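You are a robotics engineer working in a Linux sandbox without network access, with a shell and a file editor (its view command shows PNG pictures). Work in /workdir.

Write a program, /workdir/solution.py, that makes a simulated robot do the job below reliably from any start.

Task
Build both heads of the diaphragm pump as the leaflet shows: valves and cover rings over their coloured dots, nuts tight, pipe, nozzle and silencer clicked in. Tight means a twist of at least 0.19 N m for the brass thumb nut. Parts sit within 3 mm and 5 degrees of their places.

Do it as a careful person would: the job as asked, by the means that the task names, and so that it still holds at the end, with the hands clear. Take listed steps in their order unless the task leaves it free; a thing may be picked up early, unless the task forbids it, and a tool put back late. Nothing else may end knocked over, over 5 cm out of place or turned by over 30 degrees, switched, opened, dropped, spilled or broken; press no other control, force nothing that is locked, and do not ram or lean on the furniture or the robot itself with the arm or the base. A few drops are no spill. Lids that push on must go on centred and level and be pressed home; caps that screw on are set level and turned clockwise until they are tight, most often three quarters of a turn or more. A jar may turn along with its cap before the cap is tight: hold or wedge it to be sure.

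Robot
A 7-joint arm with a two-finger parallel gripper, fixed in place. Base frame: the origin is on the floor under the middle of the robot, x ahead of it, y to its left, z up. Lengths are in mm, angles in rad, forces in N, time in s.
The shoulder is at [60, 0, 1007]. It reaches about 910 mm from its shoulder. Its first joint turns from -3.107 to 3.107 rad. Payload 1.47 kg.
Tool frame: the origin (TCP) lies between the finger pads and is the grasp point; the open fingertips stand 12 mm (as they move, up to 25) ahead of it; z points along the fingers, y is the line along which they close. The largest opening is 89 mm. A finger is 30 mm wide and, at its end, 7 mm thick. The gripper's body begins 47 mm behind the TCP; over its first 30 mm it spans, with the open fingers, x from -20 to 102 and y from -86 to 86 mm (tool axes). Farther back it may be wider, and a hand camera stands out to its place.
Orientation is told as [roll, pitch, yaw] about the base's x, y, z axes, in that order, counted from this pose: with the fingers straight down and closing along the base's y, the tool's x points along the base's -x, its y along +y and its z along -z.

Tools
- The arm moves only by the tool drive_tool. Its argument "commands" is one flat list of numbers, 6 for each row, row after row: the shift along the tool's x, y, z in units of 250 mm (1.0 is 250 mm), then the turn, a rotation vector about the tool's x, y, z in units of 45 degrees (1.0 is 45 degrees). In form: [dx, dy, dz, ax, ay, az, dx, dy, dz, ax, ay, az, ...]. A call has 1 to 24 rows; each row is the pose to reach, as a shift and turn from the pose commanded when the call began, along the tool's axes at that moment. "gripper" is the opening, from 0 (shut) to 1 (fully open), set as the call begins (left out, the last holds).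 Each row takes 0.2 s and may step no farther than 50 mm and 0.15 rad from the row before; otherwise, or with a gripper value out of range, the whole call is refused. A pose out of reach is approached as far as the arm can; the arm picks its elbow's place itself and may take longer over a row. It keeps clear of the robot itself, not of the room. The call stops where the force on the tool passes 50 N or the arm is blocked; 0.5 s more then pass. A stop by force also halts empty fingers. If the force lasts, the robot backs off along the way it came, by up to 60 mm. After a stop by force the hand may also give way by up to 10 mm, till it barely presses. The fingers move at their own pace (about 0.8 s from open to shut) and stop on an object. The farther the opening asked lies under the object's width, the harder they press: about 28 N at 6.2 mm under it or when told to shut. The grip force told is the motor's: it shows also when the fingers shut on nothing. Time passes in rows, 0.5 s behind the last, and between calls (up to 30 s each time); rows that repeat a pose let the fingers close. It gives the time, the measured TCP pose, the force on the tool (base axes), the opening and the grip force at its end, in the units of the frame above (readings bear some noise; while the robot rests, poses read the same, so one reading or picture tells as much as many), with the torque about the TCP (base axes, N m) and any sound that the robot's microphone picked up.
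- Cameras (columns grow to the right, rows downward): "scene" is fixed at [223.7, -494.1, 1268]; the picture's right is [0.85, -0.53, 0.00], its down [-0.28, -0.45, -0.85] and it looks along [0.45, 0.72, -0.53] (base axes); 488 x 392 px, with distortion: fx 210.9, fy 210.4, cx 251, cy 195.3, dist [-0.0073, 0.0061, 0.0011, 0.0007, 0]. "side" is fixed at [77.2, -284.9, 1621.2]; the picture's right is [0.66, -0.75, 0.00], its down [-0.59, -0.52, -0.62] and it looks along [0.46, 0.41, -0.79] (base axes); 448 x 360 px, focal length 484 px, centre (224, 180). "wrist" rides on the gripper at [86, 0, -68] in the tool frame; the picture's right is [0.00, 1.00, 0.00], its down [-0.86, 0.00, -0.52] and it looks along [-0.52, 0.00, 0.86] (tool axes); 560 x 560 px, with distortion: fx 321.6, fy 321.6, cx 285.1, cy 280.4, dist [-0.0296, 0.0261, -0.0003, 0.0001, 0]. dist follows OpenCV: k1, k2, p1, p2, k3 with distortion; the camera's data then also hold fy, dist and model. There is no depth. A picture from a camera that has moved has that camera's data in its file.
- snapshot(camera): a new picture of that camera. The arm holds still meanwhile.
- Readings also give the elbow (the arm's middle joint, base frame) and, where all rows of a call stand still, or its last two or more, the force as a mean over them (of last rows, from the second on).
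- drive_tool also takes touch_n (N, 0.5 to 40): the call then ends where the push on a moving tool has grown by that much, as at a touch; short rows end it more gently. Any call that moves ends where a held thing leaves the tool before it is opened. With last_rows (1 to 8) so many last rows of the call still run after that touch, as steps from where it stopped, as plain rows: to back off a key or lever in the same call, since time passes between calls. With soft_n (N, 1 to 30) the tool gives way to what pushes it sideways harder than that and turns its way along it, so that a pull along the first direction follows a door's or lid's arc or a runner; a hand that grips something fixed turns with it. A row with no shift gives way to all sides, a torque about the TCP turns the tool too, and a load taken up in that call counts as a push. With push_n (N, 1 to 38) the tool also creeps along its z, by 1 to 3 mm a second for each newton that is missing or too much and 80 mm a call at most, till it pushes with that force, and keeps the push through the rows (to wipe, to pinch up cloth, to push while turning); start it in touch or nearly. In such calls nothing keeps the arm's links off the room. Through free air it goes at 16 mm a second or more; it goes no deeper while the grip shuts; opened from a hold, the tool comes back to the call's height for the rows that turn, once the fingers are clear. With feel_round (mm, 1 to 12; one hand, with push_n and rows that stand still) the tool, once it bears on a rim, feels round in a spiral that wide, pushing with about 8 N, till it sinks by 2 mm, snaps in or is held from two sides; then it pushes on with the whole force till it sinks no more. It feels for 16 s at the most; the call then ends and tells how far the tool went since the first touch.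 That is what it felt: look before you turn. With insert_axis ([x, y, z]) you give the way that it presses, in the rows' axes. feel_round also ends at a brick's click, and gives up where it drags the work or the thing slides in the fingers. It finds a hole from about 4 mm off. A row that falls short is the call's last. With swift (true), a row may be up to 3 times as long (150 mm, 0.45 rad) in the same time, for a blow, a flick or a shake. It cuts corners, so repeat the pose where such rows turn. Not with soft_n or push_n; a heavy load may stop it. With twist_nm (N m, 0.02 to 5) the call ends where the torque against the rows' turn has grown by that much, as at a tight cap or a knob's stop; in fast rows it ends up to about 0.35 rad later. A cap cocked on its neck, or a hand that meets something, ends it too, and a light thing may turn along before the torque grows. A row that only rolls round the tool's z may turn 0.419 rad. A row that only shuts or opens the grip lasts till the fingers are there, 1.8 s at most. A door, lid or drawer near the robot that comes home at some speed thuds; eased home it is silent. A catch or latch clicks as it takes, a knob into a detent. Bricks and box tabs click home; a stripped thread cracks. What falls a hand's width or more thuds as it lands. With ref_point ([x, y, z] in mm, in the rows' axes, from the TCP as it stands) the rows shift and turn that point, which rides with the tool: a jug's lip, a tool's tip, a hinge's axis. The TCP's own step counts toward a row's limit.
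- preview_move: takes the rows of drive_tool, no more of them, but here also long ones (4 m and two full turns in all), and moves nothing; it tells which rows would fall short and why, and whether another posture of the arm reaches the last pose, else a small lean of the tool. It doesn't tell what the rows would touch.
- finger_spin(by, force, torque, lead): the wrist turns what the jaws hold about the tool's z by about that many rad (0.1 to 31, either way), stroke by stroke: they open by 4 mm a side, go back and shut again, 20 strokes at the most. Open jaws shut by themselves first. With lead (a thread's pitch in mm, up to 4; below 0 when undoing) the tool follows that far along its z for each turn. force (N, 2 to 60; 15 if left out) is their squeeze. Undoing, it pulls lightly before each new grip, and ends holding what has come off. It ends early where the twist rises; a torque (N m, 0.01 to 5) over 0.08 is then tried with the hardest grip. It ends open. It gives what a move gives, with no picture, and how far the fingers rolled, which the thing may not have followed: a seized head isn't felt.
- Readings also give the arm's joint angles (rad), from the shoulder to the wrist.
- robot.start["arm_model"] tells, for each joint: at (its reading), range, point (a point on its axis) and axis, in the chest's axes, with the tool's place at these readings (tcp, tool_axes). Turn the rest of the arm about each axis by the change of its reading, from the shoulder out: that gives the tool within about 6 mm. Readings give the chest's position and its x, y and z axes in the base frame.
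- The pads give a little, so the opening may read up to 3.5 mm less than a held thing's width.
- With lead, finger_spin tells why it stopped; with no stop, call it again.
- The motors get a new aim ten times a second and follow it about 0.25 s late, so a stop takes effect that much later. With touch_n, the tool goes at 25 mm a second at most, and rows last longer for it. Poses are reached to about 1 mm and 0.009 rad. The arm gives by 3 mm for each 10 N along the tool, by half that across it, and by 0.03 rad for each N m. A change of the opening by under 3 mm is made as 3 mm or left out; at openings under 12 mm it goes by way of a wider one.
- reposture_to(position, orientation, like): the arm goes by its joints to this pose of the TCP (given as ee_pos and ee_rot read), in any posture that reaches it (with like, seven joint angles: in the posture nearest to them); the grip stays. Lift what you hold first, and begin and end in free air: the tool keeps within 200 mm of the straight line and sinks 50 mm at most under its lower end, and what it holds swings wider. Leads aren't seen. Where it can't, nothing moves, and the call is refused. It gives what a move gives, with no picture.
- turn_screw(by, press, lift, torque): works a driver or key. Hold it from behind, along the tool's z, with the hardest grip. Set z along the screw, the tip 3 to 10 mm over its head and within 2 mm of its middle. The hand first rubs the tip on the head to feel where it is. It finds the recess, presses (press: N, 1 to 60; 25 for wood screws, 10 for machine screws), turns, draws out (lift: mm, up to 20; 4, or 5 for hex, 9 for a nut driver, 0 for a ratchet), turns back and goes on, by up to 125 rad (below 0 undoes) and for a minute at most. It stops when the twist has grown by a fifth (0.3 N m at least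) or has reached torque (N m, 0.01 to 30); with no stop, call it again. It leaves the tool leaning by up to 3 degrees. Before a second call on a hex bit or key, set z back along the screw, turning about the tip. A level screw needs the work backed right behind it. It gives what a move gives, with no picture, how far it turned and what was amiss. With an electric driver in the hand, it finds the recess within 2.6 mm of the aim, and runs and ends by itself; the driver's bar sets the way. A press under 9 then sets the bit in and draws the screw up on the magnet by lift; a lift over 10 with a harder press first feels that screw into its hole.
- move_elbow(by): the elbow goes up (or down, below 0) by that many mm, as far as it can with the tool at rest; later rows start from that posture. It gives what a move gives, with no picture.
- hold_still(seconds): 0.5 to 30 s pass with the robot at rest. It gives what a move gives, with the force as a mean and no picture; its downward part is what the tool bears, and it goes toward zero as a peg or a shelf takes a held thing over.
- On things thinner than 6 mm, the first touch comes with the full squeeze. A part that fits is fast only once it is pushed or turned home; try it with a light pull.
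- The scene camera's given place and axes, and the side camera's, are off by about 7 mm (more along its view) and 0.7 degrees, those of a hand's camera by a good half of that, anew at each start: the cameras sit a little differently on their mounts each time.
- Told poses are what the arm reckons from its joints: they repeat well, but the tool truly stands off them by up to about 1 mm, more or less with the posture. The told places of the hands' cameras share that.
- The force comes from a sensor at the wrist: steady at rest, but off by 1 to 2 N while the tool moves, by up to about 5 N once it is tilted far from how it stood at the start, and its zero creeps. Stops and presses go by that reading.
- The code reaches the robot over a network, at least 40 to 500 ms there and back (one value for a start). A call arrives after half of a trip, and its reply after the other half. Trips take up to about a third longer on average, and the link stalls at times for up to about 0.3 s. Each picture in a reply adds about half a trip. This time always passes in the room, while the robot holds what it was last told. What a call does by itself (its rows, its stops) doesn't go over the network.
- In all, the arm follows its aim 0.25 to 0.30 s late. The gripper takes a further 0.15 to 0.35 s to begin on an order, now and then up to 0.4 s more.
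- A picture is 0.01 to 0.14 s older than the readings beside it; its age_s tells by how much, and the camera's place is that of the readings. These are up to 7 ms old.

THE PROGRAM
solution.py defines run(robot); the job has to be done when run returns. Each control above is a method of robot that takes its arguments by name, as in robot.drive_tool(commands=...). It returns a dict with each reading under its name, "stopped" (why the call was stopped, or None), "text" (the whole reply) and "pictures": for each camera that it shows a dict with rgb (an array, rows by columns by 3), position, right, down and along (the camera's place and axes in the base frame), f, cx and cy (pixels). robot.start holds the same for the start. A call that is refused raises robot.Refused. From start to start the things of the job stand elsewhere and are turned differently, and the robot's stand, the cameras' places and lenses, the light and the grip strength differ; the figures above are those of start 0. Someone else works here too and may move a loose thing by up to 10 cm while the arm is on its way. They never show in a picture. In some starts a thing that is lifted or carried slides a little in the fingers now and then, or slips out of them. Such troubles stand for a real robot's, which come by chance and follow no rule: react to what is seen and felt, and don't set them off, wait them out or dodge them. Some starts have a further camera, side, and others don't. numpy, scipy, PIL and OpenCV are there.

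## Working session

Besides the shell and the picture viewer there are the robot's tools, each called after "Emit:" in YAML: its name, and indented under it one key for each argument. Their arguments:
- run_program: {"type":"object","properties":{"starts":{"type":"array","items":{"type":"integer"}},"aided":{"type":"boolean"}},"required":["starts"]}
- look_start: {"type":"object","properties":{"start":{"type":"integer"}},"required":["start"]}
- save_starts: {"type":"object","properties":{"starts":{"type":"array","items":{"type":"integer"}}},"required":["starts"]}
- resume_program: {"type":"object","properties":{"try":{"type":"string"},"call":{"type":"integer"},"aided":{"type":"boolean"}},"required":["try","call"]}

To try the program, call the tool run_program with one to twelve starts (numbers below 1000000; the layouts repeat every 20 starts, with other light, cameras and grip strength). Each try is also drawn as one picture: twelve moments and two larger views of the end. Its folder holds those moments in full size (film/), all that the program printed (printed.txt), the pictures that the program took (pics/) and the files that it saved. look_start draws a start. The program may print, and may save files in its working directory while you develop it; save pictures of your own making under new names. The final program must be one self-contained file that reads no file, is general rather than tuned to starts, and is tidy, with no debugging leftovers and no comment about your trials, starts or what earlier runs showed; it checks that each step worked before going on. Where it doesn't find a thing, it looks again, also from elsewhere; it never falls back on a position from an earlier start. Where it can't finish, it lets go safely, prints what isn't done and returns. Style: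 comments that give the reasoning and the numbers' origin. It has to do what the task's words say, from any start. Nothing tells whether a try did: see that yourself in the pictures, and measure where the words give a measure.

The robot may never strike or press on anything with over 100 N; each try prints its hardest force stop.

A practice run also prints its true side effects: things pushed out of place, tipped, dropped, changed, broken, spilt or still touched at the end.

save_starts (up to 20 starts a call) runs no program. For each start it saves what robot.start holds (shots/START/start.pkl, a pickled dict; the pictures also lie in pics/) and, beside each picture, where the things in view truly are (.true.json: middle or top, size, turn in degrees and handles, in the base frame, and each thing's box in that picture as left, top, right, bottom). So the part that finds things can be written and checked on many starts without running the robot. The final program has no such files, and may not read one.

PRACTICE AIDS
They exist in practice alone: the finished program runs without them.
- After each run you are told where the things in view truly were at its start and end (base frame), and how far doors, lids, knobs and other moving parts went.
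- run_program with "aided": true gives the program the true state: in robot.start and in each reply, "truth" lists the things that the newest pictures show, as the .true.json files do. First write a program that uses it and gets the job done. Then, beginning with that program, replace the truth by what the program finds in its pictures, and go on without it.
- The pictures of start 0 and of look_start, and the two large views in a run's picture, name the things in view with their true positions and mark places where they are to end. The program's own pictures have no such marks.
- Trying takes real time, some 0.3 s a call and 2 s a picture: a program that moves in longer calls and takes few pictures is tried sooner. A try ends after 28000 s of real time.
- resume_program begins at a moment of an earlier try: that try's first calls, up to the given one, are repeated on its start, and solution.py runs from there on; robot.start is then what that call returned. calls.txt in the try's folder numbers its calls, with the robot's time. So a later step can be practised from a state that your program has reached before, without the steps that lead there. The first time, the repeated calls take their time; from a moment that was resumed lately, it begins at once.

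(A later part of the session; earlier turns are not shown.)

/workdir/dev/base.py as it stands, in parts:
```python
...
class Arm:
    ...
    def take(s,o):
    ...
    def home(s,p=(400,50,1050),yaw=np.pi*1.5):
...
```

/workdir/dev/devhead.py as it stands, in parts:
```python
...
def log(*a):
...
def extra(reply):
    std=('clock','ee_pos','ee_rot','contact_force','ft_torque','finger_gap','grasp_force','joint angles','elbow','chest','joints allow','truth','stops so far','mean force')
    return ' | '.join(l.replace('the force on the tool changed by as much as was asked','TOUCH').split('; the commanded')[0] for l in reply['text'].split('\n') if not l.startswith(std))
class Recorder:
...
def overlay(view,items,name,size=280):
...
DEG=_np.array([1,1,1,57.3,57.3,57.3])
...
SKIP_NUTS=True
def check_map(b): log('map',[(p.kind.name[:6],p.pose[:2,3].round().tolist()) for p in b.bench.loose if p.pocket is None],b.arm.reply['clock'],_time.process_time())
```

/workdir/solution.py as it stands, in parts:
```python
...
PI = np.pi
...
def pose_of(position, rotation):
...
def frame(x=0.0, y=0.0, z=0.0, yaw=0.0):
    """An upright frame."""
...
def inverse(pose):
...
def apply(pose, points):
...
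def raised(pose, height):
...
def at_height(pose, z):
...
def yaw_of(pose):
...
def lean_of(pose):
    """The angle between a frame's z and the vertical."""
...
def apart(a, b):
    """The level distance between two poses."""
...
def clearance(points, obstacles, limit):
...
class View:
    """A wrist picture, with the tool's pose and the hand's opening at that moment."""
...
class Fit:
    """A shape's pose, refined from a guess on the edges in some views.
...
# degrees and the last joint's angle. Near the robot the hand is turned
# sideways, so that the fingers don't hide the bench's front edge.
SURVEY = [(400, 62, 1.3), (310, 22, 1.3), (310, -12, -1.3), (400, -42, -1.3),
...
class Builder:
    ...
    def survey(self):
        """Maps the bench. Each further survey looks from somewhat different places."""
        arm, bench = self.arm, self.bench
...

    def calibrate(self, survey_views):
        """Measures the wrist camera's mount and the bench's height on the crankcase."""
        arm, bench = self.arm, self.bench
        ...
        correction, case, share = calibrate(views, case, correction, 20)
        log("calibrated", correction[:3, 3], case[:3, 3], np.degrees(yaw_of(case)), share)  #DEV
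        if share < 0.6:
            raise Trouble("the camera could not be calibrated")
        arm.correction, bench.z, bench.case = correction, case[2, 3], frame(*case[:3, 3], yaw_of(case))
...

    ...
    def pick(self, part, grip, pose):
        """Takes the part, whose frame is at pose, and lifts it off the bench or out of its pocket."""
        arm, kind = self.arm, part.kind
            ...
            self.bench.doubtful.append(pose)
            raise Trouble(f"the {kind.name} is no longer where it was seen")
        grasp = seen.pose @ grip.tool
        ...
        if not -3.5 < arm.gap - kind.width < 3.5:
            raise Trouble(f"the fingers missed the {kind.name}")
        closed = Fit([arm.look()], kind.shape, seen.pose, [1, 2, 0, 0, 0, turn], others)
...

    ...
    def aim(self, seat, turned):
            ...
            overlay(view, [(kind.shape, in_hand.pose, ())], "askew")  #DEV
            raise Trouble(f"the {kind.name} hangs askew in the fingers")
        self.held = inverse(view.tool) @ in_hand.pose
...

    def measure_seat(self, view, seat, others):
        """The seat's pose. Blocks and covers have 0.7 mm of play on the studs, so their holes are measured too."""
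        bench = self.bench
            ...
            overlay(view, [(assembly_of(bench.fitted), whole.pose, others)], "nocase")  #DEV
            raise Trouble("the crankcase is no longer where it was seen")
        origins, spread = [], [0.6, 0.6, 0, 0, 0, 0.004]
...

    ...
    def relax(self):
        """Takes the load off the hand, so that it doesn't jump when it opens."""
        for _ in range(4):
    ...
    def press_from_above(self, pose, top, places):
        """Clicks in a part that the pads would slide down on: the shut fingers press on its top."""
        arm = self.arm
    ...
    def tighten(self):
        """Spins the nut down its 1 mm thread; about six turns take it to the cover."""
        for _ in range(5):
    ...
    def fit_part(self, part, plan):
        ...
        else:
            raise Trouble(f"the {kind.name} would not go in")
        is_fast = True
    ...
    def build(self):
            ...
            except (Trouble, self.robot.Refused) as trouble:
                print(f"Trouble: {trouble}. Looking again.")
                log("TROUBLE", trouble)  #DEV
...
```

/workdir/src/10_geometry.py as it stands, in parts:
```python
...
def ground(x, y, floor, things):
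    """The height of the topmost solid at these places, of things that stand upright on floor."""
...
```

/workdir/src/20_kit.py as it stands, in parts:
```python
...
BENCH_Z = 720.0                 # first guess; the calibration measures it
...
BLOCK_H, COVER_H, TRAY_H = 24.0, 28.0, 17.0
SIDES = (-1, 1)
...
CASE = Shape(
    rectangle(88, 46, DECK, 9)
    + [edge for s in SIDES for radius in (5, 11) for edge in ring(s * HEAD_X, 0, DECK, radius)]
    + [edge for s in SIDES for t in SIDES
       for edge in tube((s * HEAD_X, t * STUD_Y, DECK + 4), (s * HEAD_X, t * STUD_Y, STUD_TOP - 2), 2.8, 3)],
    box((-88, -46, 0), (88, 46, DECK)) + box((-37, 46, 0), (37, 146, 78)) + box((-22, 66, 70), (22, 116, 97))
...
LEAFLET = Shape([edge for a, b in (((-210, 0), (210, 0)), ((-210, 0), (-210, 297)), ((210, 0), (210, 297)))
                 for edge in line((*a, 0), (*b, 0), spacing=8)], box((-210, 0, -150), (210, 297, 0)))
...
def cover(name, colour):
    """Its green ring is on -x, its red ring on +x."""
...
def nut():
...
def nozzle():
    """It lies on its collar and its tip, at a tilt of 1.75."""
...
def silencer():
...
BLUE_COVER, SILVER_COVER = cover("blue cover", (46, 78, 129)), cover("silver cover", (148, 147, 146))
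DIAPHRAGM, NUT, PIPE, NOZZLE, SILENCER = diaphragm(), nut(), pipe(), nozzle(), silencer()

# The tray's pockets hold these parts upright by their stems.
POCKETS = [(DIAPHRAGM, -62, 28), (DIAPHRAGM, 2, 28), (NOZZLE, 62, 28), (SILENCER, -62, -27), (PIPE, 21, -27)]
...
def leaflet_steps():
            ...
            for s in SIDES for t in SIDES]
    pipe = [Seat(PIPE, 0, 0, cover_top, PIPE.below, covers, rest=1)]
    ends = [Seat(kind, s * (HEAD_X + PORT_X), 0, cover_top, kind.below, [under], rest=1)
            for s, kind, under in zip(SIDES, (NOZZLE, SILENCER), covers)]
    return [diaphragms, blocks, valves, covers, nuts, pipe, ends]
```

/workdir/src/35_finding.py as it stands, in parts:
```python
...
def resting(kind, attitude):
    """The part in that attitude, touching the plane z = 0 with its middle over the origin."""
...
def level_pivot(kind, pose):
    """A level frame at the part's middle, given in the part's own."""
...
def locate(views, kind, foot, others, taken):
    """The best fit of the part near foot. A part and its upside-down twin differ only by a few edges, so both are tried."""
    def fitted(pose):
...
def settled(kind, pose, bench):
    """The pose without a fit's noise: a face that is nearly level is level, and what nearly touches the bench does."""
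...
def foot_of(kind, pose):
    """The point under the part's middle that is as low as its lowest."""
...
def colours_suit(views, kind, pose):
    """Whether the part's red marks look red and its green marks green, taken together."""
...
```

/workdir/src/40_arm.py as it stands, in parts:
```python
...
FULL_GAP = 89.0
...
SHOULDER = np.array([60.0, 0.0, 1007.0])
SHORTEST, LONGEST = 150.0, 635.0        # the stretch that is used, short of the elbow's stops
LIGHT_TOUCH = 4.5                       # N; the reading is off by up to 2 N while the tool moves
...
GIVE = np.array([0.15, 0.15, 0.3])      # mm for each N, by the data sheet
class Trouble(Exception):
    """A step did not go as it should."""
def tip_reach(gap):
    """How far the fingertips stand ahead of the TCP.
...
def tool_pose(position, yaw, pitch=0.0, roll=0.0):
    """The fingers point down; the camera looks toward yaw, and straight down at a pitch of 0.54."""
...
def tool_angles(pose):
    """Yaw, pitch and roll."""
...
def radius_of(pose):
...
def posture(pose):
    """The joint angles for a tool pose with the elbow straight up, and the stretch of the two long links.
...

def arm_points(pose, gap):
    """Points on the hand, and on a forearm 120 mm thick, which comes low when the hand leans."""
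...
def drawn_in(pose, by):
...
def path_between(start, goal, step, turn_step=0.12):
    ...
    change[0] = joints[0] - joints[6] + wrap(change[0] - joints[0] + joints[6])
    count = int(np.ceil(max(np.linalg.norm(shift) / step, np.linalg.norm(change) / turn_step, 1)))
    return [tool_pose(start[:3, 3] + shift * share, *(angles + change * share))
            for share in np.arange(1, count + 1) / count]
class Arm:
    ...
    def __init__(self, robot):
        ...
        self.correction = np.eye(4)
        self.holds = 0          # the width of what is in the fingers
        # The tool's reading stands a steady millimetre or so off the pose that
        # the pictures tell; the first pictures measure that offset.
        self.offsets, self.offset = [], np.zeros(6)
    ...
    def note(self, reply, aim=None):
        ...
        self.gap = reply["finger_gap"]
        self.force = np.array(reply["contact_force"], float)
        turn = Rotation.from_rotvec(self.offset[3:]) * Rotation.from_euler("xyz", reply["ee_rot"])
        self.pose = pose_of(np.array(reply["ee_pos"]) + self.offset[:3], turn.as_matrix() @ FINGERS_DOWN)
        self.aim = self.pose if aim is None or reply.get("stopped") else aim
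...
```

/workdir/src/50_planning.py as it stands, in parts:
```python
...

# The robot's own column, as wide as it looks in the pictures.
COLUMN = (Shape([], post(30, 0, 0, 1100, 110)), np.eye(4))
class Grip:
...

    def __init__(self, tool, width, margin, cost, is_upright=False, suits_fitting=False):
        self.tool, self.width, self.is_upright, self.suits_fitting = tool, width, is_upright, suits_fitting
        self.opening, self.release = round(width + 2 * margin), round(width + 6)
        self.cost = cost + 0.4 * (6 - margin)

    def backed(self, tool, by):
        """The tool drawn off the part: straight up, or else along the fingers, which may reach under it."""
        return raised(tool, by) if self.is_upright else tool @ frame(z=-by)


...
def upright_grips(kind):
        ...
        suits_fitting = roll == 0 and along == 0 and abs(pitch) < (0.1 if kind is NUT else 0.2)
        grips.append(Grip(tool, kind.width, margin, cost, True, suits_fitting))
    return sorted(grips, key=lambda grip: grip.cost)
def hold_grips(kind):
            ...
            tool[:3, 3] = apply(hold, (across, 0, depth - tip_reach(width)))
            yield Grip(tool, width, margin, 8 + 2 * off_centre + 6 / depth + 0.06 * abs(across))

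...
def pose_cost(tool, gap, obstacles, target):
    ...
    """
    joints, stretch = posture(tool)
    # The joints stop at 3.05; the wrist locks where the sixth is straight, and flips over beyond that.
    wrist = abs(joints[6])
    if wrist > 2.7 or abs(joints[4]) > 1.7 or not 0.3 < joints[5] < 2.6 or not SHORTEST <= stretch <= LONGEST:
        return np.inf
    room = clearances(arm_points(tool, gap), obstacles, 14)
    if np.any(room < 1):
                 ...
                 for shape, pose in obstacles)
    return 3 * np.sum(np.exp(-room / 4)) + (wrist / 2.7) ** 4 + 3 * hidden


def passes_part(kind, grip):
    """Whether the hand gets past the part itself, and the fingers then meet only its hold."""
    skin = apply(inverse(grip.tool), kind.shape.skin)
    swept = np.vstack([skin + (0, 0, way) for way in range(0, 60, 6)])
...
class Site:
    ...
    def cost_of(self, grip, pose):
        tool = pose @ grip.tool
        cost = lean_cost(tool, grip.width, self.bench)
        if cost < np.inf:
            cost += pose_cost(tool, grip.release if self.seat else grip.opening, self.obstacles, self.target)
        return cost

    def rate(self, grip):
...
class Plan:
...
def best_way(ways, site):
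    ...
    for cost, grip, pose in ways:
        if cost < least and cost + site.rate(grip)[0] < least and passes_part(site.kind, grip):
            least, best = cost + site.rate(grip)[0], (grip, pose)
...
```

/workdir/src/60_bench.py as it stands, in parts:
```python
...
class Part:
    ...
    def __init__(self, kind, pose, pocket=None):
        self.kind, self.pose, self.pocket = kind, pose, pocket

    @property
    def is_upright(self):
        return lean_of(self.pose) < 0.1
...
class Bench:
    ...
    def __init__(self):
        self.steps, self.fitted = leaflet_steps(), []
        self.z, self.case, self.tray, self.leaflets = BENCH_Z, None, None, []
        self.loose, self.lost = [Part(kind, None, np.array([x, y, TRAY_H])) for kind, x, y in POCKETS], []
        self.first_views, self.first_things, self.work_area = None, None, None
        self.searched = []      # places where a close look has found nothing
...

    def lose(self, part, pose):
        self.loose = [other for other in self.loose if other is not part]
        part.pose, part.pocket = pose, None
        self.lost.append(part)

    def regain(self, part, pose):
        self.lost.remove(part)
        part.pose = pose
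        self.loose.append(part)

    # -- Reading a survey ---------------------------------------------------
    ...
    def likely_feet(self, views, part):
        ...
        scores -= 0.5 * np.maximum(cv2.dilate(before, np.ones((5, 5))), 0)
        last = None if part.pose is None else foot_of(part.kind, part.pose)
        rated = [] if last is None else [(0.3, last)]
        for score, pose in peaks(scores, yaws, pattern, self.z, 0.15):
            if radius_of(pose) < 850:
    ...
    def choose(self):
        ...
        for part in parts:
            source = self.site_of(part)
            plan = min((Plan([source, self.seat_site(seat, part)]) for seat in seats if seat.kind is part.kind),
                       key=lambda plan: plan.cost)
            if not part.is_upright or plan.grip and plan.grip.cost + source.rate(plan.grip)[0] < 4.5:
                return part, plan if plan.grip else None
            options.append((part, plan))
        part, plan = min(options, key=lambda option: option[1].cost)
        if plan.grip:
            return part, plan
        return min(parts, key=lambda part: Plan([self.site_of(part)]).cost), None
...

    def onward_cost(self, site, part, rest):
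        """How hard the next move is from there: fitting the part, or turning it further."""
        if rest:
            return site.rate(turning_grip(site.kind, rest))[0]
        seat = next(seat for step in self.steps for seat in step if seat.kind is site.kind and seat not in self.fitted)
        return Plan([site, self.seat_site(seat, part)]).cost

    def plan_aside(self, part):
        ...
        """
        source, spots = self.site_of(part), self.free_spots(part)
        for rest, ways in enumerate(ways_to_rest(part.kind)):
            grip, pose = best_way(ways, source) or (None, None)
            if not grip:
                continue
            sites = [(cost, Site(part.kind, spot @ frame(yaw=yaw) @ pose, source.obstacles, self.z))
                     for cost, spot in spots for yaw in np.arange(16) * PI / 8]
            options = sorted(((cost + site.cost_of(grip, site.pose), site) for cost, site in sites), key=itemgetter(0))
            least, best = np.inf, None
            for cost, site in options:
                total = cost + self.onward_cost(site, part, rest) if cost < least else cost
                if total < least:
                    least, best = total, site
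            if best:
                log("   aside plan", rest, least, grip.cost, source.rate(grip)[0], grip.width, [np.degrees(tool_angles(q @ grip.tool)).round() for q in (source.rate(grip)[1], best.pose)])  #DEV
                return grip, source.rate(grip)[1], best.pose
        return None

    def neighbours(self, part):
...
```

```bash
cd /workdir && python3 - <<'E'
import re
def sub(f,a,b,n=1):
    s=open(f).read(); assert s.count(a)>=1,(f,a); open(f,'w').write(s.replace(a,b) if n==0 else s.replace(a,b,n))
f='src/50_planning.py'
sub(f,'''    def __init__(self, tool, width, margin, cost, is_upright=False, suits_fitting=False):
        self.tool, self.width, self.is_upright, self.suits_fitting = tool, width, is_upright, suits_fitting
        self.opening, self.release = round(width + 2 * margin), round(width + 6)
        self.cost = cost + 0.4 * (6 - margin)

    def backed(self, tool, by):
        """The tool drawn off the part: straight up, or else along the fingers, which may reach under it."""
        return raised(tool, by) if self.is_upright else tool @ frame(z=-by)
''','''    def __init__(self, kind, tool, width, margin, cost, is_upright=False, suits_fitting=False):
        self.kind, self.tool, self.width = kind, tool, width
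        self.is_upright, self.suits_fitting = is_upright, suits_fitting
        self.opening, self.release = round(width + 2 * margin), round(width + 6)
        self.cost = cost + 0.4 * (6 - margin)

    def retreat(self, pose, room):
        """The shift that takes the fingertips room mm clear of the part at pose.

        It goes straight up, or else along the fingers, which may reach under the part.
        """
        tool = pose @ self.tool
        way = np.array([0, 0, 1.0]) if self.is_upright else -tool[:3, 2]
        depth = np.max((apply(pose, self.kind.shape.skin) - apply(tool, (0, 0, tip_reach(self.width)))) @ way)
        return frame(*way * (depth + room))
''')
sub(f,'grips.append(Grip(tool,','grips.append(Grip(kind, tool,')
sub(f,'yield Grip(tool,','yield Grip(kind, tool,')
sub(f,'''    joints, stretch = posture(tool)
    # The joints stop at 3.05; the wrist locks where the sixth is straight, and flips over beyond that.
    wrist = abs(joints[6])
    if wrist > 2.7 or abs(joints[4]) > 1.7 or not 0.3 < joints[5] < 2.6 or not SHORTEST <= stretch <= LONGEST:
        return np.inf
''','''    joints, stretch = posture(tool)
    if not wrist_is_free(joints) or not SHORTEST <= stretch <= LONGEST:
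        return np.inf
''')
sub(f,'(wrist / 2.7) ** 4','(joints[6] / 2.7) ** 4')
sub(f,'''def passes_part(kind, grip):
    """Whether the hand gets past the part itself, and the fingers then meet only its hold."""
    skin = apply(inverse(grip.tool), kind.shape.skin)''','''def passes_part(grip):
    """Whether the hand gets past the part itself, and the fingers then meet only its hold."""
    skin = apply(inverse(grip.tool), grip.kind.shape.skin)''')
sub(f,'passes_part(site.kind, grip)','passes_part(grip)')
sub(f,'passes_part(kind, grip)','passes_part(grip)')
sub(f,'''        tool = pose @ grip.tool
        cost = lean_cost(tool, grip.width, self.bench)
        if cost < np.inf:
            cost += pose_cost(tool, grip.release if self.seat else grip.opening, self.obstacles, self.target)
        return cost
''','''        tool, gap = pose @ grip.tool, grip.release if self.seat else grip.opening
        cost = lean_cost(tool, grip.width, self.bench)
        if cost < np.inf:
            cost += pose_cost(tool, gap, self.obstacles, self.target)
        if cost < np.inf and not grip.is_upright:
            cost += pose_cost(grip.retreat(pose, HOVER) @ tool, gap, self.obstacles, self.target) / 4
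        return cost
''')
sub(f,'''# The robot's own column''','''HOVER = 25      # mm between the fingertips and a part while the camera looks at it
# The robot's own column''')
f='src/40_arm.py'
sub(f,'''def arm_points(pose, gap):''','''def wrist_is_free(joints):
    """The joints stop at 3.05; the wrist locks where the sixth is straight, and flips over beyond that."""
    return abs(joints[4]) < 1.7 and 0.3 < joints[5] < 2.6 and abs(joints[6]) < 2.7


def arm_points(pose, gap):''')
sub(f,'''    count = int(np.ceil(max(np.linalg.norm(shift) / step, np.linalg.norm(change) / turn_step, 1)))
''','''    # The wrist, 250 mm behind the tool, cuts 3 mm off the arc where the fingers' direction turns by 0.3.
    sway = np.hypot(np.linalg.norm(change[1:]), change[0] * np.linalg.norm(start[:2, 2] if start[2, 2] > goal[2, 2] else goal[:2, 2]))
    count = int(np.ceil(max(np.linalg.norm(shift) / step, np.linalg.norm(change) / turn_step, sway / 0.3, 1)))
''')
sub(f,'''    sway = np.hypot(np.linalg.norm(change[1:]), change[0] * np.linalg.norm(start[:2, 2] if start[2, 2] > goal[2, 2] else goal[:2, 2]))
''','''    lean = max(np.linalg.norm(pose[:2, 2]) for pose in (start, goal))
    sway = np.linalg.norm(change * (lean, 1, 1))
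''')
sub(f,'''        self.holds = 0          # the width of what is in the fingers
''','''        self.holds = 0          # the width of what is in the fingers
        self.snaps = 0          # how many push fits have been heard to snap
''')
sub(f,'''        self.force = np.array(reply["contact_force"], float)
''','''        self.force = np.array(reply["contact_force"], float)
        self.snaps += "snap" in str(reply.get("heard"))
''')
f='src/20_kit.py'
sub(f,'covers, rest=1)]','covers, rest=2)]')
sub(f,'''kind.below, [under], rest=1)
            for s, kind, under in zip(SIDES, (NOZZLE, SILENCER), covers)]''','''kind.below, [under], rest)
            for s, kind, under, rest in zip(SIDES, (NOZZLE, SILENCER), covers, (7, 3))]''')
f='src/60_bench.py'
sub(f,'''        self.kind, self.pose, self.pocket = kind, pose, pocket
''','''        self.kind, self.pose, self.pocket = kind, pose, pocket
        self.is_fast = False        # whether it has been screwed tight or has snapped in
        self.pressings = 0
''')
sub(f,'''        self.loose = [other for other in self.loose if other is not part]
        part.pose, part.pocket = pose, None
        self.lost.append(part)

    def regain(self, part, pose):
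        self.lost.remove(part)
        part.pose = pose
        self.loose.append(part)
''','''        self.take(part)
        part.pose = pose
        self.lost.append(part)

    def leave(self, part, pose):
        self.take(part)
        part.pose = pose
        self.loose.append(part)
''')
sub(f,'''    def lose(self, part, pose):''','''    def take(self, part):
        self.loose, self.lost = ([other for other in parts if other is not part] for parts in (self.loose, self.lost))
        part.pocket = None

    def lose(self, part, pose):''')
sub(f,'''        last = None if part.pose is None else foot_of(part.kind, part.pose)
        rated = [] if last is None else [(0.3, last)]
''','''        last, rated = None, []
        if part.pose is not None:
            last = foot_of(part.kind, part.pose)
            last[2] = min(last[2], ground(last[:1], last[1:2], self.z, things)[0])
            seats = [self.case @ seat.pose for seat in self.open_seats() if seat.kind is part.kind]
            rated = [(0.3, last)] + [(0.6, foot_of(part.kind, seat)) for seat in seats if apart(seat, part.pose) < 8]
''')
sub(f,'''        source, spots = self.site_of(part), self.free_spots(part)
        for rest, ways in enumerate(ways_to_rest(part.kind)):
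            grip, pose = best_way(ways, source) or (None, None)
            if not grip:
                continue
            sites = [(cost, Site(part.kind, spot @ frame(yaw=yaw) @ pose, source.obstacles, self.z))
                     for cost, spot in spots for yaw in np.arange(16) * PI / 8]
            options = sorted(((cost + site.cost_of(grip, site.pose), site) for cost, site in sites), key=itemgetter(0))
            least, best = np.inf, None
            for cost, site in options:
                total = cost + self.onward_cost(site, part, rest) if cost < least else cost
                if total < least:
                    least, best = total, site
            if best:
                log("   aside plan", rest, least, grip.cost, source.rate(grip)[0], grip.width, [np.degrees(tool_angles(q @ grip.tool)).round() for q in (source.rate(grip)[1], best.pose)])  #DEV
                return grip, source.rate(grip)[1], best.pose
        return None
''','''        source = self.site_of(part)
        for rest, ways in enumerate(ways_to_rest(part.kind)):
            grip, pose = best_way(ways, source) or (None, None)
            end = self.place_for(part, grip, pose, rest) if grip else None
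            if end is not None:
                log("   aside plan", rest, grip.cost, source.rate(grip)[0], grip.width, [np.degrees(tool_angles(q @ grip.tool)).round() for q in (source.rate(grip)[1], end)])  #DEV
                return grip, source.rate(grip)[1], end
        return None
''')
sub(f,'''    def onward_cost(self, site, part, rest):
        """How hard the next move is from there: fitting the part, or turning it further."""
        if rest:
            return site.rate(turning_grip(site.kind, rest))[0]
        seat = next(seat for step in self.steps for seat in step if seat.kind is site.kind and seat not in self.fitted)
        return Plan([site, self.seat_site(seat, part)]).cost
''','''    def place_for(self, part, grip, pose, rest=None):
        """The best place to leave the part from that grip, or None; pose is its frame over the bench's origin.

        With rest given, the next move counts too: fitting the part, or turning it further.
        """
        seat = next(seat for step in self.steps for seat in step if seat.kind is part.kind and seat not in self.fitted)
        obstacles, target = self.obstacles(part), self.seat_site(seat, part)
        sites = [(cost, Site(part.kind, spot @ frame(yaw=yaw) @ pose, obstacles, self.z))
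                 for cost, spot in self.free_spots(part) for yaw in np.arange(16) * PI / 8]
        least, best = np.inf, None
        for cost, site in sorted(((cost + site.cost_of(grip, site.pose), site) for cost, site in sites),
                                 key=itemgetter(0)):
            if cost < least and rest is not None:
                cost += site.rate(turning_grip(part.kind, rest))[0] if rest else Plan([site, target]).cost
            if cost < least:
                least, best = cost, site.pose
        return best
''')
E
cat > src/70_building.py <<'E'


# ---------------------------------------------------------------------------
# Building the pump
# ---------------------------------------------------------------------------

# Where the camera looks down from: distance from the shoulder, bearing in
# degrees and the last joint's angle. Near the robot the hand is turned
# sideways, so that the fingers don't hide the bench's front edge.
SURVEY = [(400, 62, 1.3), (310, 22, 1.3), (310, -12, -1.3), (400, -42, -1.3),
          (610, -28, 0), (610, -3, 0), (610, 22, 0), (610, 47, 0)]
SURVEY_HEIGHT = 470.0
# Views of the crankcase from all round: distance, the last joint's angle and pitch.
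CALIBRATION = [(260, -1.6, 0.54), (230, -1.9, -0.1), (230, 0, 0), (240, 1.9, -0.1), (230, 1.6, 0.5)]
# Views of a fallen part from four sides and from above: the last joint's angle and pitch.
ALL_ROUND = [(-2.3, -0.2), (-0.8, -0.2), (0.8, -0.2), (1.5, 0.5), (2.3, -0.2)]
ROOM = 18                       # mm kept from things on the way; three times what a swing may stray
NUT_TORQUE = 0.25               # N m: a third over what the task calls tight
SNAP_FORCE = 47.0               # N: push fits take up to 45, and the arm stops at 50
PATIENCE = 20                   # moves in a row that fit no part; a trouble counts as three


class Builder:
    def __init__(self, robot):
        self.robot, self.arm, self.bench = robot, Arm(robot), Bench()
        self.part, self.grip, self.held = None, None, None      # the part in the fingers, and its pose in the tool frame
        self.surveys, self.free_force = 0, np.zeros(3)

    # -- Getting about ------------------------------------------------------

    def moving_points(self, pose):
        points = arm_points(pose, self.arm.gap)
        return np.vstack([points, apply(pose @ self.held, self.part.kind.shape.skin)]) if self.part else points

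    def clear_height(self, pose, things):
        """The tool's height, from this pose upward, at which the hand and its part pass clear of things.

        An empty hand keeps over the pump. A part is carried low, so that it wouldn't fall
        far, but higher than any loose part, since those may have been moved.
        """
        floor = self.bench.z + (COVER_H + 10 if self.part else assembly_of(self.bench.fitted).top + 20)
        pose = raised(pose, max(floor - self.moving_points(pose)[:, 2].min(), 0))
        while clearance(self.moving_points(pose), things, ROOM) < ROOM:
            pose = raised(pose, 15)
        return pose[2, 3]

    def rise(self):
        arm = self.arm
        height = self.clear_height(arm.pose, self.bench.things())
        if height > arm.position[2] + 1:
            arm.go(within_reach(at_height(arm.aim, height)), 25)

    def corners_to(self, goal, level):
        """The way on the level. The hand straightens where the wrist would lock, and draws in round the leaflet."""
        def way():
            return [pose for ends in zip(corners, corners[1:]) for pose in path_between(*ends, 30)][:-1]

        corners = [at_height(pose, level) for pose in (self.arm.aim, goal)]
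        if any(posture(pose)[0][5] < 0.25 for pose in way()):
            corners[1:1] = [within_reach(tool_pose(pose[:3, 3], tool_angles(pose)[0])) for pose in corners]
        leaflets, middle = [(LEAFLET, pose) for pose in self.bench.leaflets], len(corners) // 2
        if any(clearance(self.moving_points(pose), leaflets, 15) < 15 for pose in way()):
            corners[middle:middle] = [drawn_in(pose, max(radius_of(pose) - 480, 0))
                                      for pose in corners[middle - 1:middle + 1]]
        return corners

    def travel(self, goal, gap=None):
        """Up, across in steps that rise before what is in the way, and gently down to goal."""
        arm, things = self.arm, self.bench.things()
        self.rise()
        if gap:
            arm.set_gap(gap)
        level = arm.position[2] if self.part else self.clear_height(at_height(arm.pose, self.bench.z), things)
        corners = self.corners_to(goal, level)
        for last, corner in zip(corners, corners[1:]):
            for pose in path_between(last, corner, 15):
                height = self.clear_height(at_height(pose, level), things)
                if height > level + 1:
                    if apart(arm.aim, last) > 5 or np.abs(arm.aim - last)[:3, :3].max() > 0.05:
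                        arm.glide(within_reach(at_height(last, level)))
                    arm.go(within_reach(at_height(last, height)), 25)
                last, level = pose, max(level, height)
            arm.glide(within_reach(at_height(corner, level)))
        arm.go(goal, 20, touch_n=LIGHT_TOUCH + 1.5)

    # -- Looking ------------------------------------------------------------

    def survey(self):
        """Maps the bench, and searches for the parts that are lost."""
        bench, views = self.bench, self.survey_views()
        correction = bench.find_case(views, self.arm.correction)
        if not bench.is_measured:
            self.calibrate(correction)
            for view in views:
                view.camera = view.told @ self.arm.correction
        bench.find_tray(views)
        if bench.first_views:
            bench.check_parts(views)
        else:
            bench.find_parts(views)
        check_map(self)  #DEV
        for part in list(bench.lost):
            for foot in bench.likely_feet(views, part)[:4]:
                if self.examine(part, foot):
                    break
                bench.searched.append(foot)

    def survey_views(self):
        """Each further survey looks from somewhat different places."""
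        arm = self.arm
        nearer, turn = ((0, 0), (45, 9), (-25, -9))[self.surveys % 3]
        self.surveys += 1
        poses = []
        for radius, degrees, wrist in SURVEY:
            angle = np.radians(degrees + turn)
            point = np.r_[SHOULDER[:2] + (radius - nearer) * np.array([np.cos(angle), np.sin(angle)]), self.bench.z]
            poses.append(aimed_at(point, SURVEY_HEIGHT, wrist, 0.54))
        self.rise()
        arm.glide(within_reach(tool_pose((*arm.position[:2], poses[0][2, 3]), tool_angles(arm.pose)[0])))
        arm.set_gap(0)
        views = []
        for pose in poses:
            arm.swing(pose)
            views.append(arm.look())
        return views

    def calibrate(self, correction):
        """Measures the wrist camera's mount and the bench's height on the crankcase."""
        arm, bench = self.arm, self.bench
        arm.set_gap(FULL_GAP)
        views = []
        for distance, wrist, pitch in CALIBRATION:
            arm.glide(aimed_at(bench.case[:3, 3] + (0, 0, 80), distance, wrist, pitch))
            views.append(arm.look())
        correction, case, share = calibrate(views, CASE, bench.case, correction, 20)
        log("calibrated", correction[:3, 3], case[:3, 3], np.degrees(yaw_of(case)), share)  #DEV
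        if share < 0.6:
            raise Trouble("the camera could not be calibrated")
        arm.correction, bench.z, bench.case = correction, case[2, 3], frame(*case[:3, 3], yaw_of(case))
        bench.is_measured = True

    def look_round(self, foot, kind):
        """Close views from all round, each as near as the hand can get over a part that may stand on end."""
        views, obstacles = [], self.bench.obstacles()
        for wrist, pitch in ALL_ROUND:
            for distance in np.arange(150 + 2 * kind.radius, 400, 25):
                pose = aimed_at(foot + (0, 0, kind.radius / 2), distance, wrist, pitch)
                points = arm_points(pose, FULL_GAP)
                if (wrist_is_free(posture(pose)[0]) and points[:, 2].min() > foot[2] + 2 * kind.radius + ROOM
                        and clearance(points, obstacles, ROOM) == ROOM):
                    self.travel(pose, FULL_GAP)
                    views.append(self.arm.look())
                    break
        return views

    def examine(self, part, foot):
        """Looks for a lost part near foot and measures how it lies. Returns whether it is there."""
        bench, kind = self.bench, part.kind
        views = self.look_round(foot, kind)
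        if len(views) < 2:
            return False
        fit = locate(views, kind, foot, bench.obstacles(), bench.middles())
        pose = settled(kind, fit.pose, bench.z)
        if kind.is_plate and not colours_suit(views, kind, pose):
            pose = pose @ frame(yaw=PI)
        is_there = fit.share > 0.6 and fit.count > 40 and colours_suit(views, kind, pose)
        log("EXAMINED", kind.name, foot, apply(pose, kind.middle), np.degrees(lean_of(pose)), fit.share, fit.count, len(views), is_there)  #DEV
        for view in views[:2]: overlay(view, [(kind.shape, pose, bench.obstacles())], f"examined{views.index(view)}")  #DEV
        if is_there:
            bench.leave(part, pose)
        return is_there

    def measure_held(self, view):
        """Returns whether the held part was seen. It may slide along the fingers, or tip about the line between the pads."""
        shape, spread = self.part.kind.shape, [0.2, 0.2, 2, 0.002, 0.02, 0.004]
        fit = max((Fit([view], shape, view.tool @ frame(z=slide) @ self.held, spread, pivot=inverse(self.held))
                   for slide in (0, 3, 6, 9)), key=lambda fit: fit.share)
        log("in hand", (inverse(view.tool) @ fit.pose - self.held)[:3, 3], fit.step[3:] * 57.3, fit.share, fit.count)  #DEV
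        if fit.share < 0.5: overlay(view, [(shape, fit.pose, ())], "askew")  #DEV
        if fit.share > 0.4:
            self.held = inverse(view.tool) @ fit.pose
        return fit.share > 0.4

    def measure_seat(self, view, seat, others):
        """The seat's pose. Blocks and covers have 0.7 mm of play on the studs, so their holes are measured too."""
        bench = self.bench
        whole = Fit([view], assembly_of(bench.fitted), bench.case, [3, 3, 0.7, 0, 0, 0.02], others,
                    reaches=(8, 5, 3, 2, 1.5))
        log("pump", whole.step * DEG, whole.share, whole.count)  #DEV
        if whole.share < 0.4:
            overlay(view, [(assembly_of(bench.fitted), whole.pose, others)], "nocase")  #DEV
            raise Trouble("the crankcase is no longer where it was seen")
        bench.case = at_height(whole.pose, bench.z)
        origins, spread = [], [0.6, 0.6, 0, 0, 0, 0.004]
        for guide in seat.guides:
            rest = assembly_of(other for other in bench.fitted if other is not guide)
            fit = Fit([view], guide.kind.shape, whole.pose @ guide.pose, spread, [(rest, whole.pose), *others],
                      reaches=(3, 2, 1.5))
            origins.append(apply(fit.pose, seat.offset - guide.offset))
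            log("guide", fit.step * DEG, fit.share, fit.count)  #DEV
        if not seat.guides:
            rest = [(other.kind.shape, whole.pose @ other.pose) for other in bench.fitted]
            whole = Fit([view], CASE, whole.pose, spread, rest + list(others), reaches=(3, 2, 1.5))
            origins.append(apply(whole.pose, seat.offset))
            log("guide", whole.step * DEG, whole.share, whole.count)  #DEV
        return frame(*np.mean(origins, axis=0), yaw_of(whole.pose))

    def measure_seated(self, part, seat):
        """Measures a part that has been left in its seat. Returns its height over it."""
        bench, shape, view = self.bench, part.kind.shape, self.arm.look()
        target = self.measure_seat(view, seat, [(shape, part.pose)])
        others = [(assembly_of(bench.fitted), target @ inverse(seat.pose))]
        fit = max((Fit([view], shape, raised(target, lift), [0.4, 0.4, 3, 0, 0, 0.005], others) for lift in (0, 4, 8)),
                  key=lambda fit: fit.share)
        height = fit.pose[2, 3] - target[2, 3]
        log("SEATED", seat.kind.name, fit.step[:2], height, fit.share, fit.count)  #DEV
        if fit.share < 0.5 or abs(height) > seat.rest + 2: overlay(view, [(shape, fit.pose, others)], "seated")  #DEV
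        if fit.share < 0.4 or not -2.5 < height < seat.rest + 2.5 or not colours_suit([view], part.kind, fit.pose):
            bench.lose(part, part.pose)
            raise Trouble(f"the {part.kind.name} does not sit right")
        part.pose = fit.pose
        return height

    # -- Taking and leaving -------------------------------------------------

    def pick(self, part, grip, pose):
        """Takes the part, whose frame is at pose, and lifts it off the bench or out of its pocket."""
        arm, hover = self.arm, grip.retreat(pose, HOVER) @ pose @ grip.tool
        self.travel(hover, grip.opening)
        try:
            pose = self.close_on(part, grip, pose)
        except Trouble:
            self.bench.lose(part, pose)
            arm.set_gap(grip.opening)
            arm.move(hover, 5, touch_n=8)
            raise
        self.bench.take(part)
        self.part, self.grip, self.held = part, grip, inverse(arm.pose) @ pose
        part.pose, part.is_fast, arm.holds = pose, False, arm.gap
        arm.go(raised(arm.aim, part.kind.below + 6), 4)

    def close_on(self, part, grip, pose):
        """Measures the part from where the hand hovers, and grips it. Returns its pose in the shut fingers."""
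        arm, kind, others = self.arm, part.kind, self.bench.obstacles(part)
        pivot, turn = level_pivot(kind, pose), 0 if part.is_upright and not kind.period else 0.05
        views = [arm.look()]
        seen = Fit(views, kind.shape, pose, [4, 4, 0, 0, 0, turn], others, pivot, (12, 7, 4, 2, 1.5))
        log("seen", kind.name, seen.step * DEG, seen.share, seen.count, "grip", np.round(tool_angles(grip.tool), 2), grip.opening)  #DEV
        if seen.share < 0.5 or not colours_suit(views, kind, seen.pose):
            overlay(views[0], [(kind.shape, seen.pose, others)], "unseen")  #DEV
            raise Trouble(f"the {kind.name} is no longer where it was seen")
        grasp = seen.pose @ grip.tool
        arm.go(grip.retreat(seen.pose, 8) @ grasp, 5, touch_n=LIGHT_TOUCH)
        # Low grips come within 2 mm of the bench, so the fingers may touch it at the very end.
        if arm.move(grasp, 4, touch_n=LIGHT_TOUCH) and np.linalg.norm(arm.position - grasp[:3, 3]) > 2:
            raise Trouble(f"the fingers met something on their way to the {kind.name}")
        # Two views from different heights tell the part's height, which one alone would mix up with its x.
        views.append(arm.look())
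        seen = Fit(views, kind.shape, seen.pose, [1, 1, 0.7, 0, 0, turn], others, pivot)
        arm.set_gap(0)
        log("gripped", seen.step * DEG, seen.share, arm.gap, arm.force)  #DEV
        if abs(arm.gap - grip.width) > 3.5:
            raise Trouble(f"the fingers missed the {kind.name}")
        # The fingers push the part along the line on which they close.
        along_fingers = inverse(seen.pose) @ frame(*apply(seen.pose, kind.middle), tool_angles(arm.pose)[0])
        closed = Fit([arm.look()], kind.shape, seen.pose, [1, 2, 0, 0, 0, turn], others, along_fingers)
        log("closed", closed.step * DEG, closed.share)  #DEV
        return closed.pose

    def let_go(self):
        """Opens just enough to draw back, and does so till the part can be seen."""
        arm, part = self.arm, self.part
        self.bench.leave(part, arm.pose @ self.held)
        self.part, arm.holds = None, 0
        arm.set_gap(self.grip.release)
        arm.go(self.grip.retreat(part.pose, HOVER + 7) @ arm.aim, 10)

    def put_down(self, pose):
        """Sets the held part on the bench, by touch."""
        self.travel(raised(pose @ inverse(self.held), 15))
        self.measure_held(self.arm.look())
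        self.arm.move(raised(pose @ inverse(self.held), -3), 1, touch_n=LIGHT_TOUCH)
        log("put down", (self.arm.pose @ self.held - pose)[:3, 3], self.arm.force)  #DEV
        self.relax()
        self.let_go()

    def move_aside(self, part):
        """Takes a part to a free spot and turns it toward upright; or a neighbour, if that keeps the fingers off it."""
        bench = self.bench
        for part in [part] + bench.neighbours(part):
            plan = bench.plan_aside(part)
            if plan:
                break
        else:
            raise Trouble("no grip gets at the next part")
        grip, start, end = plan
        log("ASIDE", part.kind.name, start[:2, 3], end[:2, 3], np.degrees([lean_of(start), lean_of(end)]))  #DEV
        is_sure = part.is_upright and grip.is_upright and lean_of(end) < 0.01 and not part.kind.below
        self.pick(part, grip, start)
        self.put_down(end)
        part.pose = settled(part.kind, part.pose, bench.z)
        if not is_sure:
            bench.lose(part, part.pose)
            if not self.examine(part, foot_of(part.kind, part.pose)):
                raise Trouble(f"the {part.kind.name} did not stay where it was put")

    # -- Fitting ------------------------------------------------------------

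    def lower_into(self, goal, seat):
        """Feeds the held part into its guide, till it rests over goal. Returns whether it has got that far."""
        arm = self.arm

        def height():
            return arm.position[2] - goal[2, 3]

        arm.go(raised(goal, seat.entry + 3), 4, touch_n=LIGHT_TOUCH)
        self.free_force = arm.force
        arm.move(raised(goal, seat.entry - 4), 0.7, touch_n=LIGHT_TOUCH)
        log("entered", arm.position - goal[:3, 3], arm.force - self.free_force)  #DEV
        if not arm.reply["stopped"]:
            if height() > 20:
                arm.move(raised(goal, 15), 3, touch_n=8)
            arm.move(raised(goal, seat.rest - 4), 1, touch_n=6)
            log("lowered", arm.position - goal[:3, 3], arm.force - self.free_force)  #DEV
        if height() > seat.rest + 2:
            down = arm.pose[:3, :3].T @ [0, 0, -1]
            arm.drive([arm.aim] * 3, push_n=8, feel_round=3, insert_axis=down.tolist())
            log("felt", arm.position - goal[:3, 3], arm.force - self.free_force)  #DEV
        if height() > seat.rest + 2:
            self.press(16, height())
        return height() < seat.rest + 2

    def press(self, limit, travel):
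        """Pushes down harder and harder, till something snaps or up to limit N or travel mm.

        The arm bows outward under load, so the aim gives way to the side force.
        """
        arm = self.arm
        lowest, snaps = arm.position[2] - travel, arm.snaps
        for _ in range(40):
            push = arm.force - self.free_force
            if (arm.snaps > snaps or push[2] > limit - 1 or arm.position[2] < lowest
                    or arm.shift([*GIVE[:2] * push[:2], -min(1.3, GIVE[2] * (limit - push[2]))])):
                break
        log("pressed", arm.snaps > snaps, arm.position[2] - lowest - travel, arm.force - self.free_force)  #DEV
        self.relax()

    def relax(self):
        """Takes the load off the hand, so that it doesn't jump when it opens."""
        for _ in range(4):
            push = self.arm.force - self.free_force
            if np.linalg.norm(push) < 3:
                return
            self.arm.shift(0.9 * GIVE * push)

    def press_from_above(self, part):
        """Clicks in a part that the pads would slide down on: the shut fingers press on its top."""
        arm, hover, snaps = self.arm, self.arm.aim, self.arm.snaps
        arm.set_gap(0)
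        for x in (0, -28, 28) if part.kind is PIPE else (0,):
            if arm.snaps == snaps:
                top = apply(part.pose, (x, 0, part.kind.shape.top))
                touching = pose_of(top, hover[:3, :3]) @ frame(z=-tip_reach(0))
                arm.go(raised(touching, 8), 5, touch_n=LIGHT_TOUCH)
                self.free_force = arm.force
                arm.move(raised(touching, -4), 1, touch_n=LIGHT_TOUCH)
                self.press(SNAP_FORCE, 8)
                arm.go(raised(touching, 20), 10)
        arm.set_gap(part.kind.width + 26)
        arm.go(hover, 10)
        # A part that has twice borne more than any push fit takes was home already.
        part.pressings += 1
        return arm.snaps > snaps or part.pressings > 1

    def tighten(self, nut, grip):
        """Spins the nut down its 1 mm thread; about six turns take it to the cover."""
        arm, hover = self.arm, self.arm.aim
        over_stud = tool_pose(apply(nut.pose, (0, 0, grip.tool[2, 3])), tool_angles(hover)[0])
        arm.go(over_stud, 4, touch_n=LIGHT_TOUCH)
        stopped = None
        for _ in range(5 * (not SKIP_NUTS)):
            stopped = stopped or arm.note(self.robot.finger_spin(by=20, force=25, torque=NUT_TORQUE, lead=1.0))
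            log("spin", arm.position, arm.position - over_stud[:3, 3], arm.reply["ft_torque"], extra(arm.reply))  #DEV
        arm.go(at_height(arm.aim, hover[2, 3]), 10)
        arm.glide(hover)
        if SKIP_NUTS: return True  #DEV
        return "torque" in (stopped or "")

    def fit_part(self, part, plan):
        """Takes a part to its seat, and lowers it in by sight and touch."""
        arm, kind, seat = self.arm, part.kind, plan.sites[1].seat
        log("PART", kind.name, seat.offset, plan.cost, arm.reply["clock"])  #DEV
        self.pick(part, plan.grip, plan.poses[0])
        turned, snaps = inverse(plan.sites[1].pose) @ plan.poses[1], arm.snaps
        hover = raised(plan.poses[1] @ inverse(self.held), seat.entry + 20)
        self.travel(hover)
        for _ in range(3):
            # One picture shows both the part and its seat, so the camera's errors cancel.
            view = arm.look()
            if not self.measure_held(view):
                raise Trouble(f"the {kind.name} hangs askew in the fingers")
            goal = self.measure_seat(view, seat, [(kind.shape, view.tool @ self.held)]) @ turned @ inverse(self.held)
            if self.lower_into(goal, seat):
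                break
            log("RETRY", arm.position[2] - goal[2, 3])  #DEV
            arm.go(at_height(arm.pose, goal[2, 3] + seat.entry + 3), 4)
            arm.go(hover, 10, touch_n=8)
        else:
            raise Trouble(f"the {kind.name} would not go in")
        if kind in PLUGS and arm.snaps == snaps:
            # The fingertips bear on the nozzle's collar; on the others they slip at about 22 N.
            self.press(SNAP_FORCE if kind is NOZZLE else 17, arm.position[2] - goal[2, 3] + 4)
        part.is_fast = arm.snaps > snaps
        self.relax()
        self.let_go()
        self.finish(part, seat, plan.grip)

    def finish(self, part, seat, grip):
        """With the hand hovering over a part in its seat: makes it fast if need be, and checks that it is home."""
        height = self.measure_seated(part, seat)
        if seat.rest and not part.is_fast:
            part.is_fast = self.tighten(part, grip) if part.kind is NUT else self.press_from_above(part)
            height = self.measure_seated(part, seat)
        if part.kind is NUT and SKIP_NUTS: height = 0  #DEV
        if height > 2.5 or seat.rest and not part.is_fast:
            part.is_fast = False
            raise Trouble(f"the {part.kind.name} is not home")
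        self.bench.take(part)
        self.bench.fitted.append(seat)

    # -- The whole job ------------------------------------------------------

    def do_next(self):
        """One move: finishes a part that is in its seat already, makes room, or fits the next part."""
        bench = self.bench
        for part in bench.loose:
            seat = bench.seat_under(part)
            plan = Plan([bench.seat_site(seat, part)]) if seat else None
            if plan and plan.grip:
                log("RIGHT THERE", part.kind.name)  #DEV
                pose = at_height(plan.poses[0], part.pose[2, 3])
                self.travel(plan.grip.retreat(pose, HOVER + 7) @ pose @ plan.grip.tool, plan.grip.opening)
                return self.finish(part, seat, plan.grip)
        part, plan = None if bench.fitted else bench.crowded_part(), None
        if part is None:
            part, plan = bench.choose()
        return self.fit_part(part, plan) if plan else self.move_aside(part)

    def free_the_hand(self):
        """After a trouble: a part that is still held is put on a free spot. Either way it has to be looked for."""
        arm, bench, part = self.arm, self.bench, self.part
        if part and arm.holds:
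            place = bench.place_for(part, self.grip, resting(part.kind, pose_of((0, 0, 0), part.pose[:3, :3])))
            self.put_down(part.pose if place is None else place)
            bench.lose(part, part.pose)
        elif part:
            self.part = None
            bench.lose(part, arm.pose @ self.held)

    def leave_off(self):
        """Sets down whatever is still held, and takes the hand well clear."""
        arm = self.arm
        if arm.holds:
            arm.move(at_height(arm.pose, self.bench.z), 5, touch_n=LIGHT_TOUCH)
            self.let_go()
        self.part = None
        self.rise()
        arm.go(within_reach(raised(arm.aim, 80)))

    def build(self):
        bench, setbacks, is_mapped = self.bench, 0, False
        while bench.open_seats() and setbacks < PATIENCE:
            done = len(bench.fitted)
            try:
                if not is_mapped:
                    self.free_the_hand()
                    self.survey()
                    is_mapped = True
                self.do_next()
                setbacks = 0 if len(bench.fitted) > done else setbacks + 1
            except (Trouble, self.robot.Refused) as trouble:
                print(f"Trouble: {trouble}. Looking again.")
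                log("TROUBLE", trouble)  #DEV
                dev_trouble(self)  #DEV
                setbacks, is_mapped = setbacks + 3, False
        try:
            self.leave_off()
        except (Trouble, self.robot.Refused) as trouble:
            print(f"The hand may not be clear: {trouble}.")
        for seat in (seat for step in bench.steps for seat in step if seat not in bench.fitted):
            print(f"Not done: the {seat.kind.name} at ({seat.offset[0]:.0f}, {seat.offset[1]:.0f}) on the crankcase.")


def run(robot):
    robot = Recorder(robot)  #DEV
    Builder(robot).build()
E
python3 - <<'E'
def sub(f,a,b,n=1):
    s=open(f).read(); assert s.count(a)>=1,(f,a); open(f,'w').write(s.replace(a,b,n))
sub('/workdir/src/20_kit.py','''nozzle(), silencer()
''','''nozzle(), silencer()
PLUGS = (PIPE, NOZZLE, SILENCER)
''')
sub('/workdir/src/60_bench.py','''        self.z, self.case, self.tray, self.leaflets = BENCH_Z, None, None, []
''','''        self.z, self.case, self.tray, self.leaflets = BENCH_Z, None, None, []
        self.is_measured = False        # whether z and the camera have been calibrated
''')
open('/workdir/dev/devhead.py','a').write('''def dev_trouble(b):
    try: overlay(View(b.robot.snapshot(camera="wrist")["pictures"]["wrist"],b.arm.gap,b.arm.correction),[],"trouble")
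    except Exception as e: log('no picture',e)
''')
E
dev/build.sh && python3 -m pyflakes solution.py 2>&1 | head
```

```text
python3.13: No module named pyflakes
```

```bash
cd /workdir && for f in $(grep -l 'left the tool' runs/*/log.txt); do echo $f; grep -B3 -A4 'drive.*left the tool' $f | cut -c1-200; done | head -60
```

```text
runs/016_start61/log.txt
[88]    drive 3 {} [ 476.82 -223.74  759.82] [ 0.2  0.1 -3.4] 56.0 [-1.81  2.13  0.43] 
[89]    drive 5 {} [ 476.02 -223.14  908.52] [ 0.2  0.  -3.3] 56.0 [-1.48  2.05  0.33] 
[90]    elbow [ 1.33 -0.38 -1.73  2.11 -0.45  1.01 -0.03] 
[91]    drive 14 {} [ 492.62 -222.14  907.92] [ 0.4  0.4 -0.3] 45.1 [-1.9   2.06  0.48] heard: thud | stopped in row 5: the held thing left the tool
[91] TROUBLE a move was stopped: stopped in row 5: the held thing left the tool; the commanded pose is now the measured one
[94]    drive 6 {} [ 492.41 -222.06 1088.  ] [ 0.2  0.2 -0.2] 0.0 [-1.68  1.66  0.33] 
[96]    drive 1 {'gripper': 0.0} [ 280.11  352.34 1088.3 ] [ 0.3  0.1 -0.2] 0.0 [0.41 2.02 1.7 ] 
[97]    drive 2 {} [ 280.81  353.64 1087.3 ] [ 0.3  0.2 -0.3] 0.0 [0.41 2.02 1.71] 
runs/016_start73/log.txt
[118] gripped [ 0.05 -0.44  0.58 -0.    0.    0.04] 0.889 56.0 [-0.1 -0.4  0.5]
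[120] closed [-0.53  0.05  0.   -0.    0.    0.06] 0.805
[121]    drive 3 {} [ 376.5  -223.47  752.99] [-0.3 -0.3 -0.9] 56.0 [-2.64  2.55  0.12] 
[122]    drive 5 {} [ 376.7  -222.97  900.39] [ 0.2 -0.9  0.6] 21.6 [-2.59  2.45 -0.19] stopped in row 5: the held thing left the tool
[122] TROUBLE a move was stopped: stopped in row 5: the held thing left the tool; the commanded pose is now the measured one
[125]    drive 6 {} [ 375.69 -223.12 1087.73] [ 0.1 -0.3  0.3] 0.0 [-2.67  2.01 -0.23] 
[127]    drive 1 {'gripper': 0.0} [ 137.69  336.78 1088.33] [ 0.  -0.6  1. ] 0.0 [0.41 2.21 1.66] 
[128]    drive 2 {} [ 137.59  338.08 1087.83] [-0.1 -0.8  1.1] 0.0 [0.41 2.21 1.66] 
--
[435] closed [ 0.06  0.29 -0.   -0.   -0.   -0.  ] 0.736
[436]    drive 3 {} [405.19 129.43 758.17] [-0.8 -0.4  1.1] 24.8 [-0.19  2.62  0.06] 
[437]    drive 5 {} [404.89 129.53 911.07] [-0.7 -0.6  1.1] 24.8 [-0.24  2.49  0.17] 
[438]    drive 5 {} [463.69  32.53 909.47] [-0.9 -0.6  1.6] 0.0 [-0.38  2.37  0.07] heard: thud | stopped in row 4: the held thing left the tool
[438] TROUBLE a move was stopped: stopped in row 4: the held thing left the tool; the commanded pose is now the measured one
[441]    drive 6 {} [ 463.35   32.52 1087.92] [-0.8 -0.6  1.6] 0.0 [-0.32  1.95  0.09] 
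[443]    drive 1 {'gripper': 0.0} [ 280.15  352.22 1089.02] [-0.8 -1.1  2.1] 0.0 [0.47 2.02 1.68] 
[444]    drive 2 {} [ 281.05  353.02 1087.62] [-0.6 -0.7  2.2] 0.0 [0.47 2.02 1.69] 
runs/017_start72/log.txt
```

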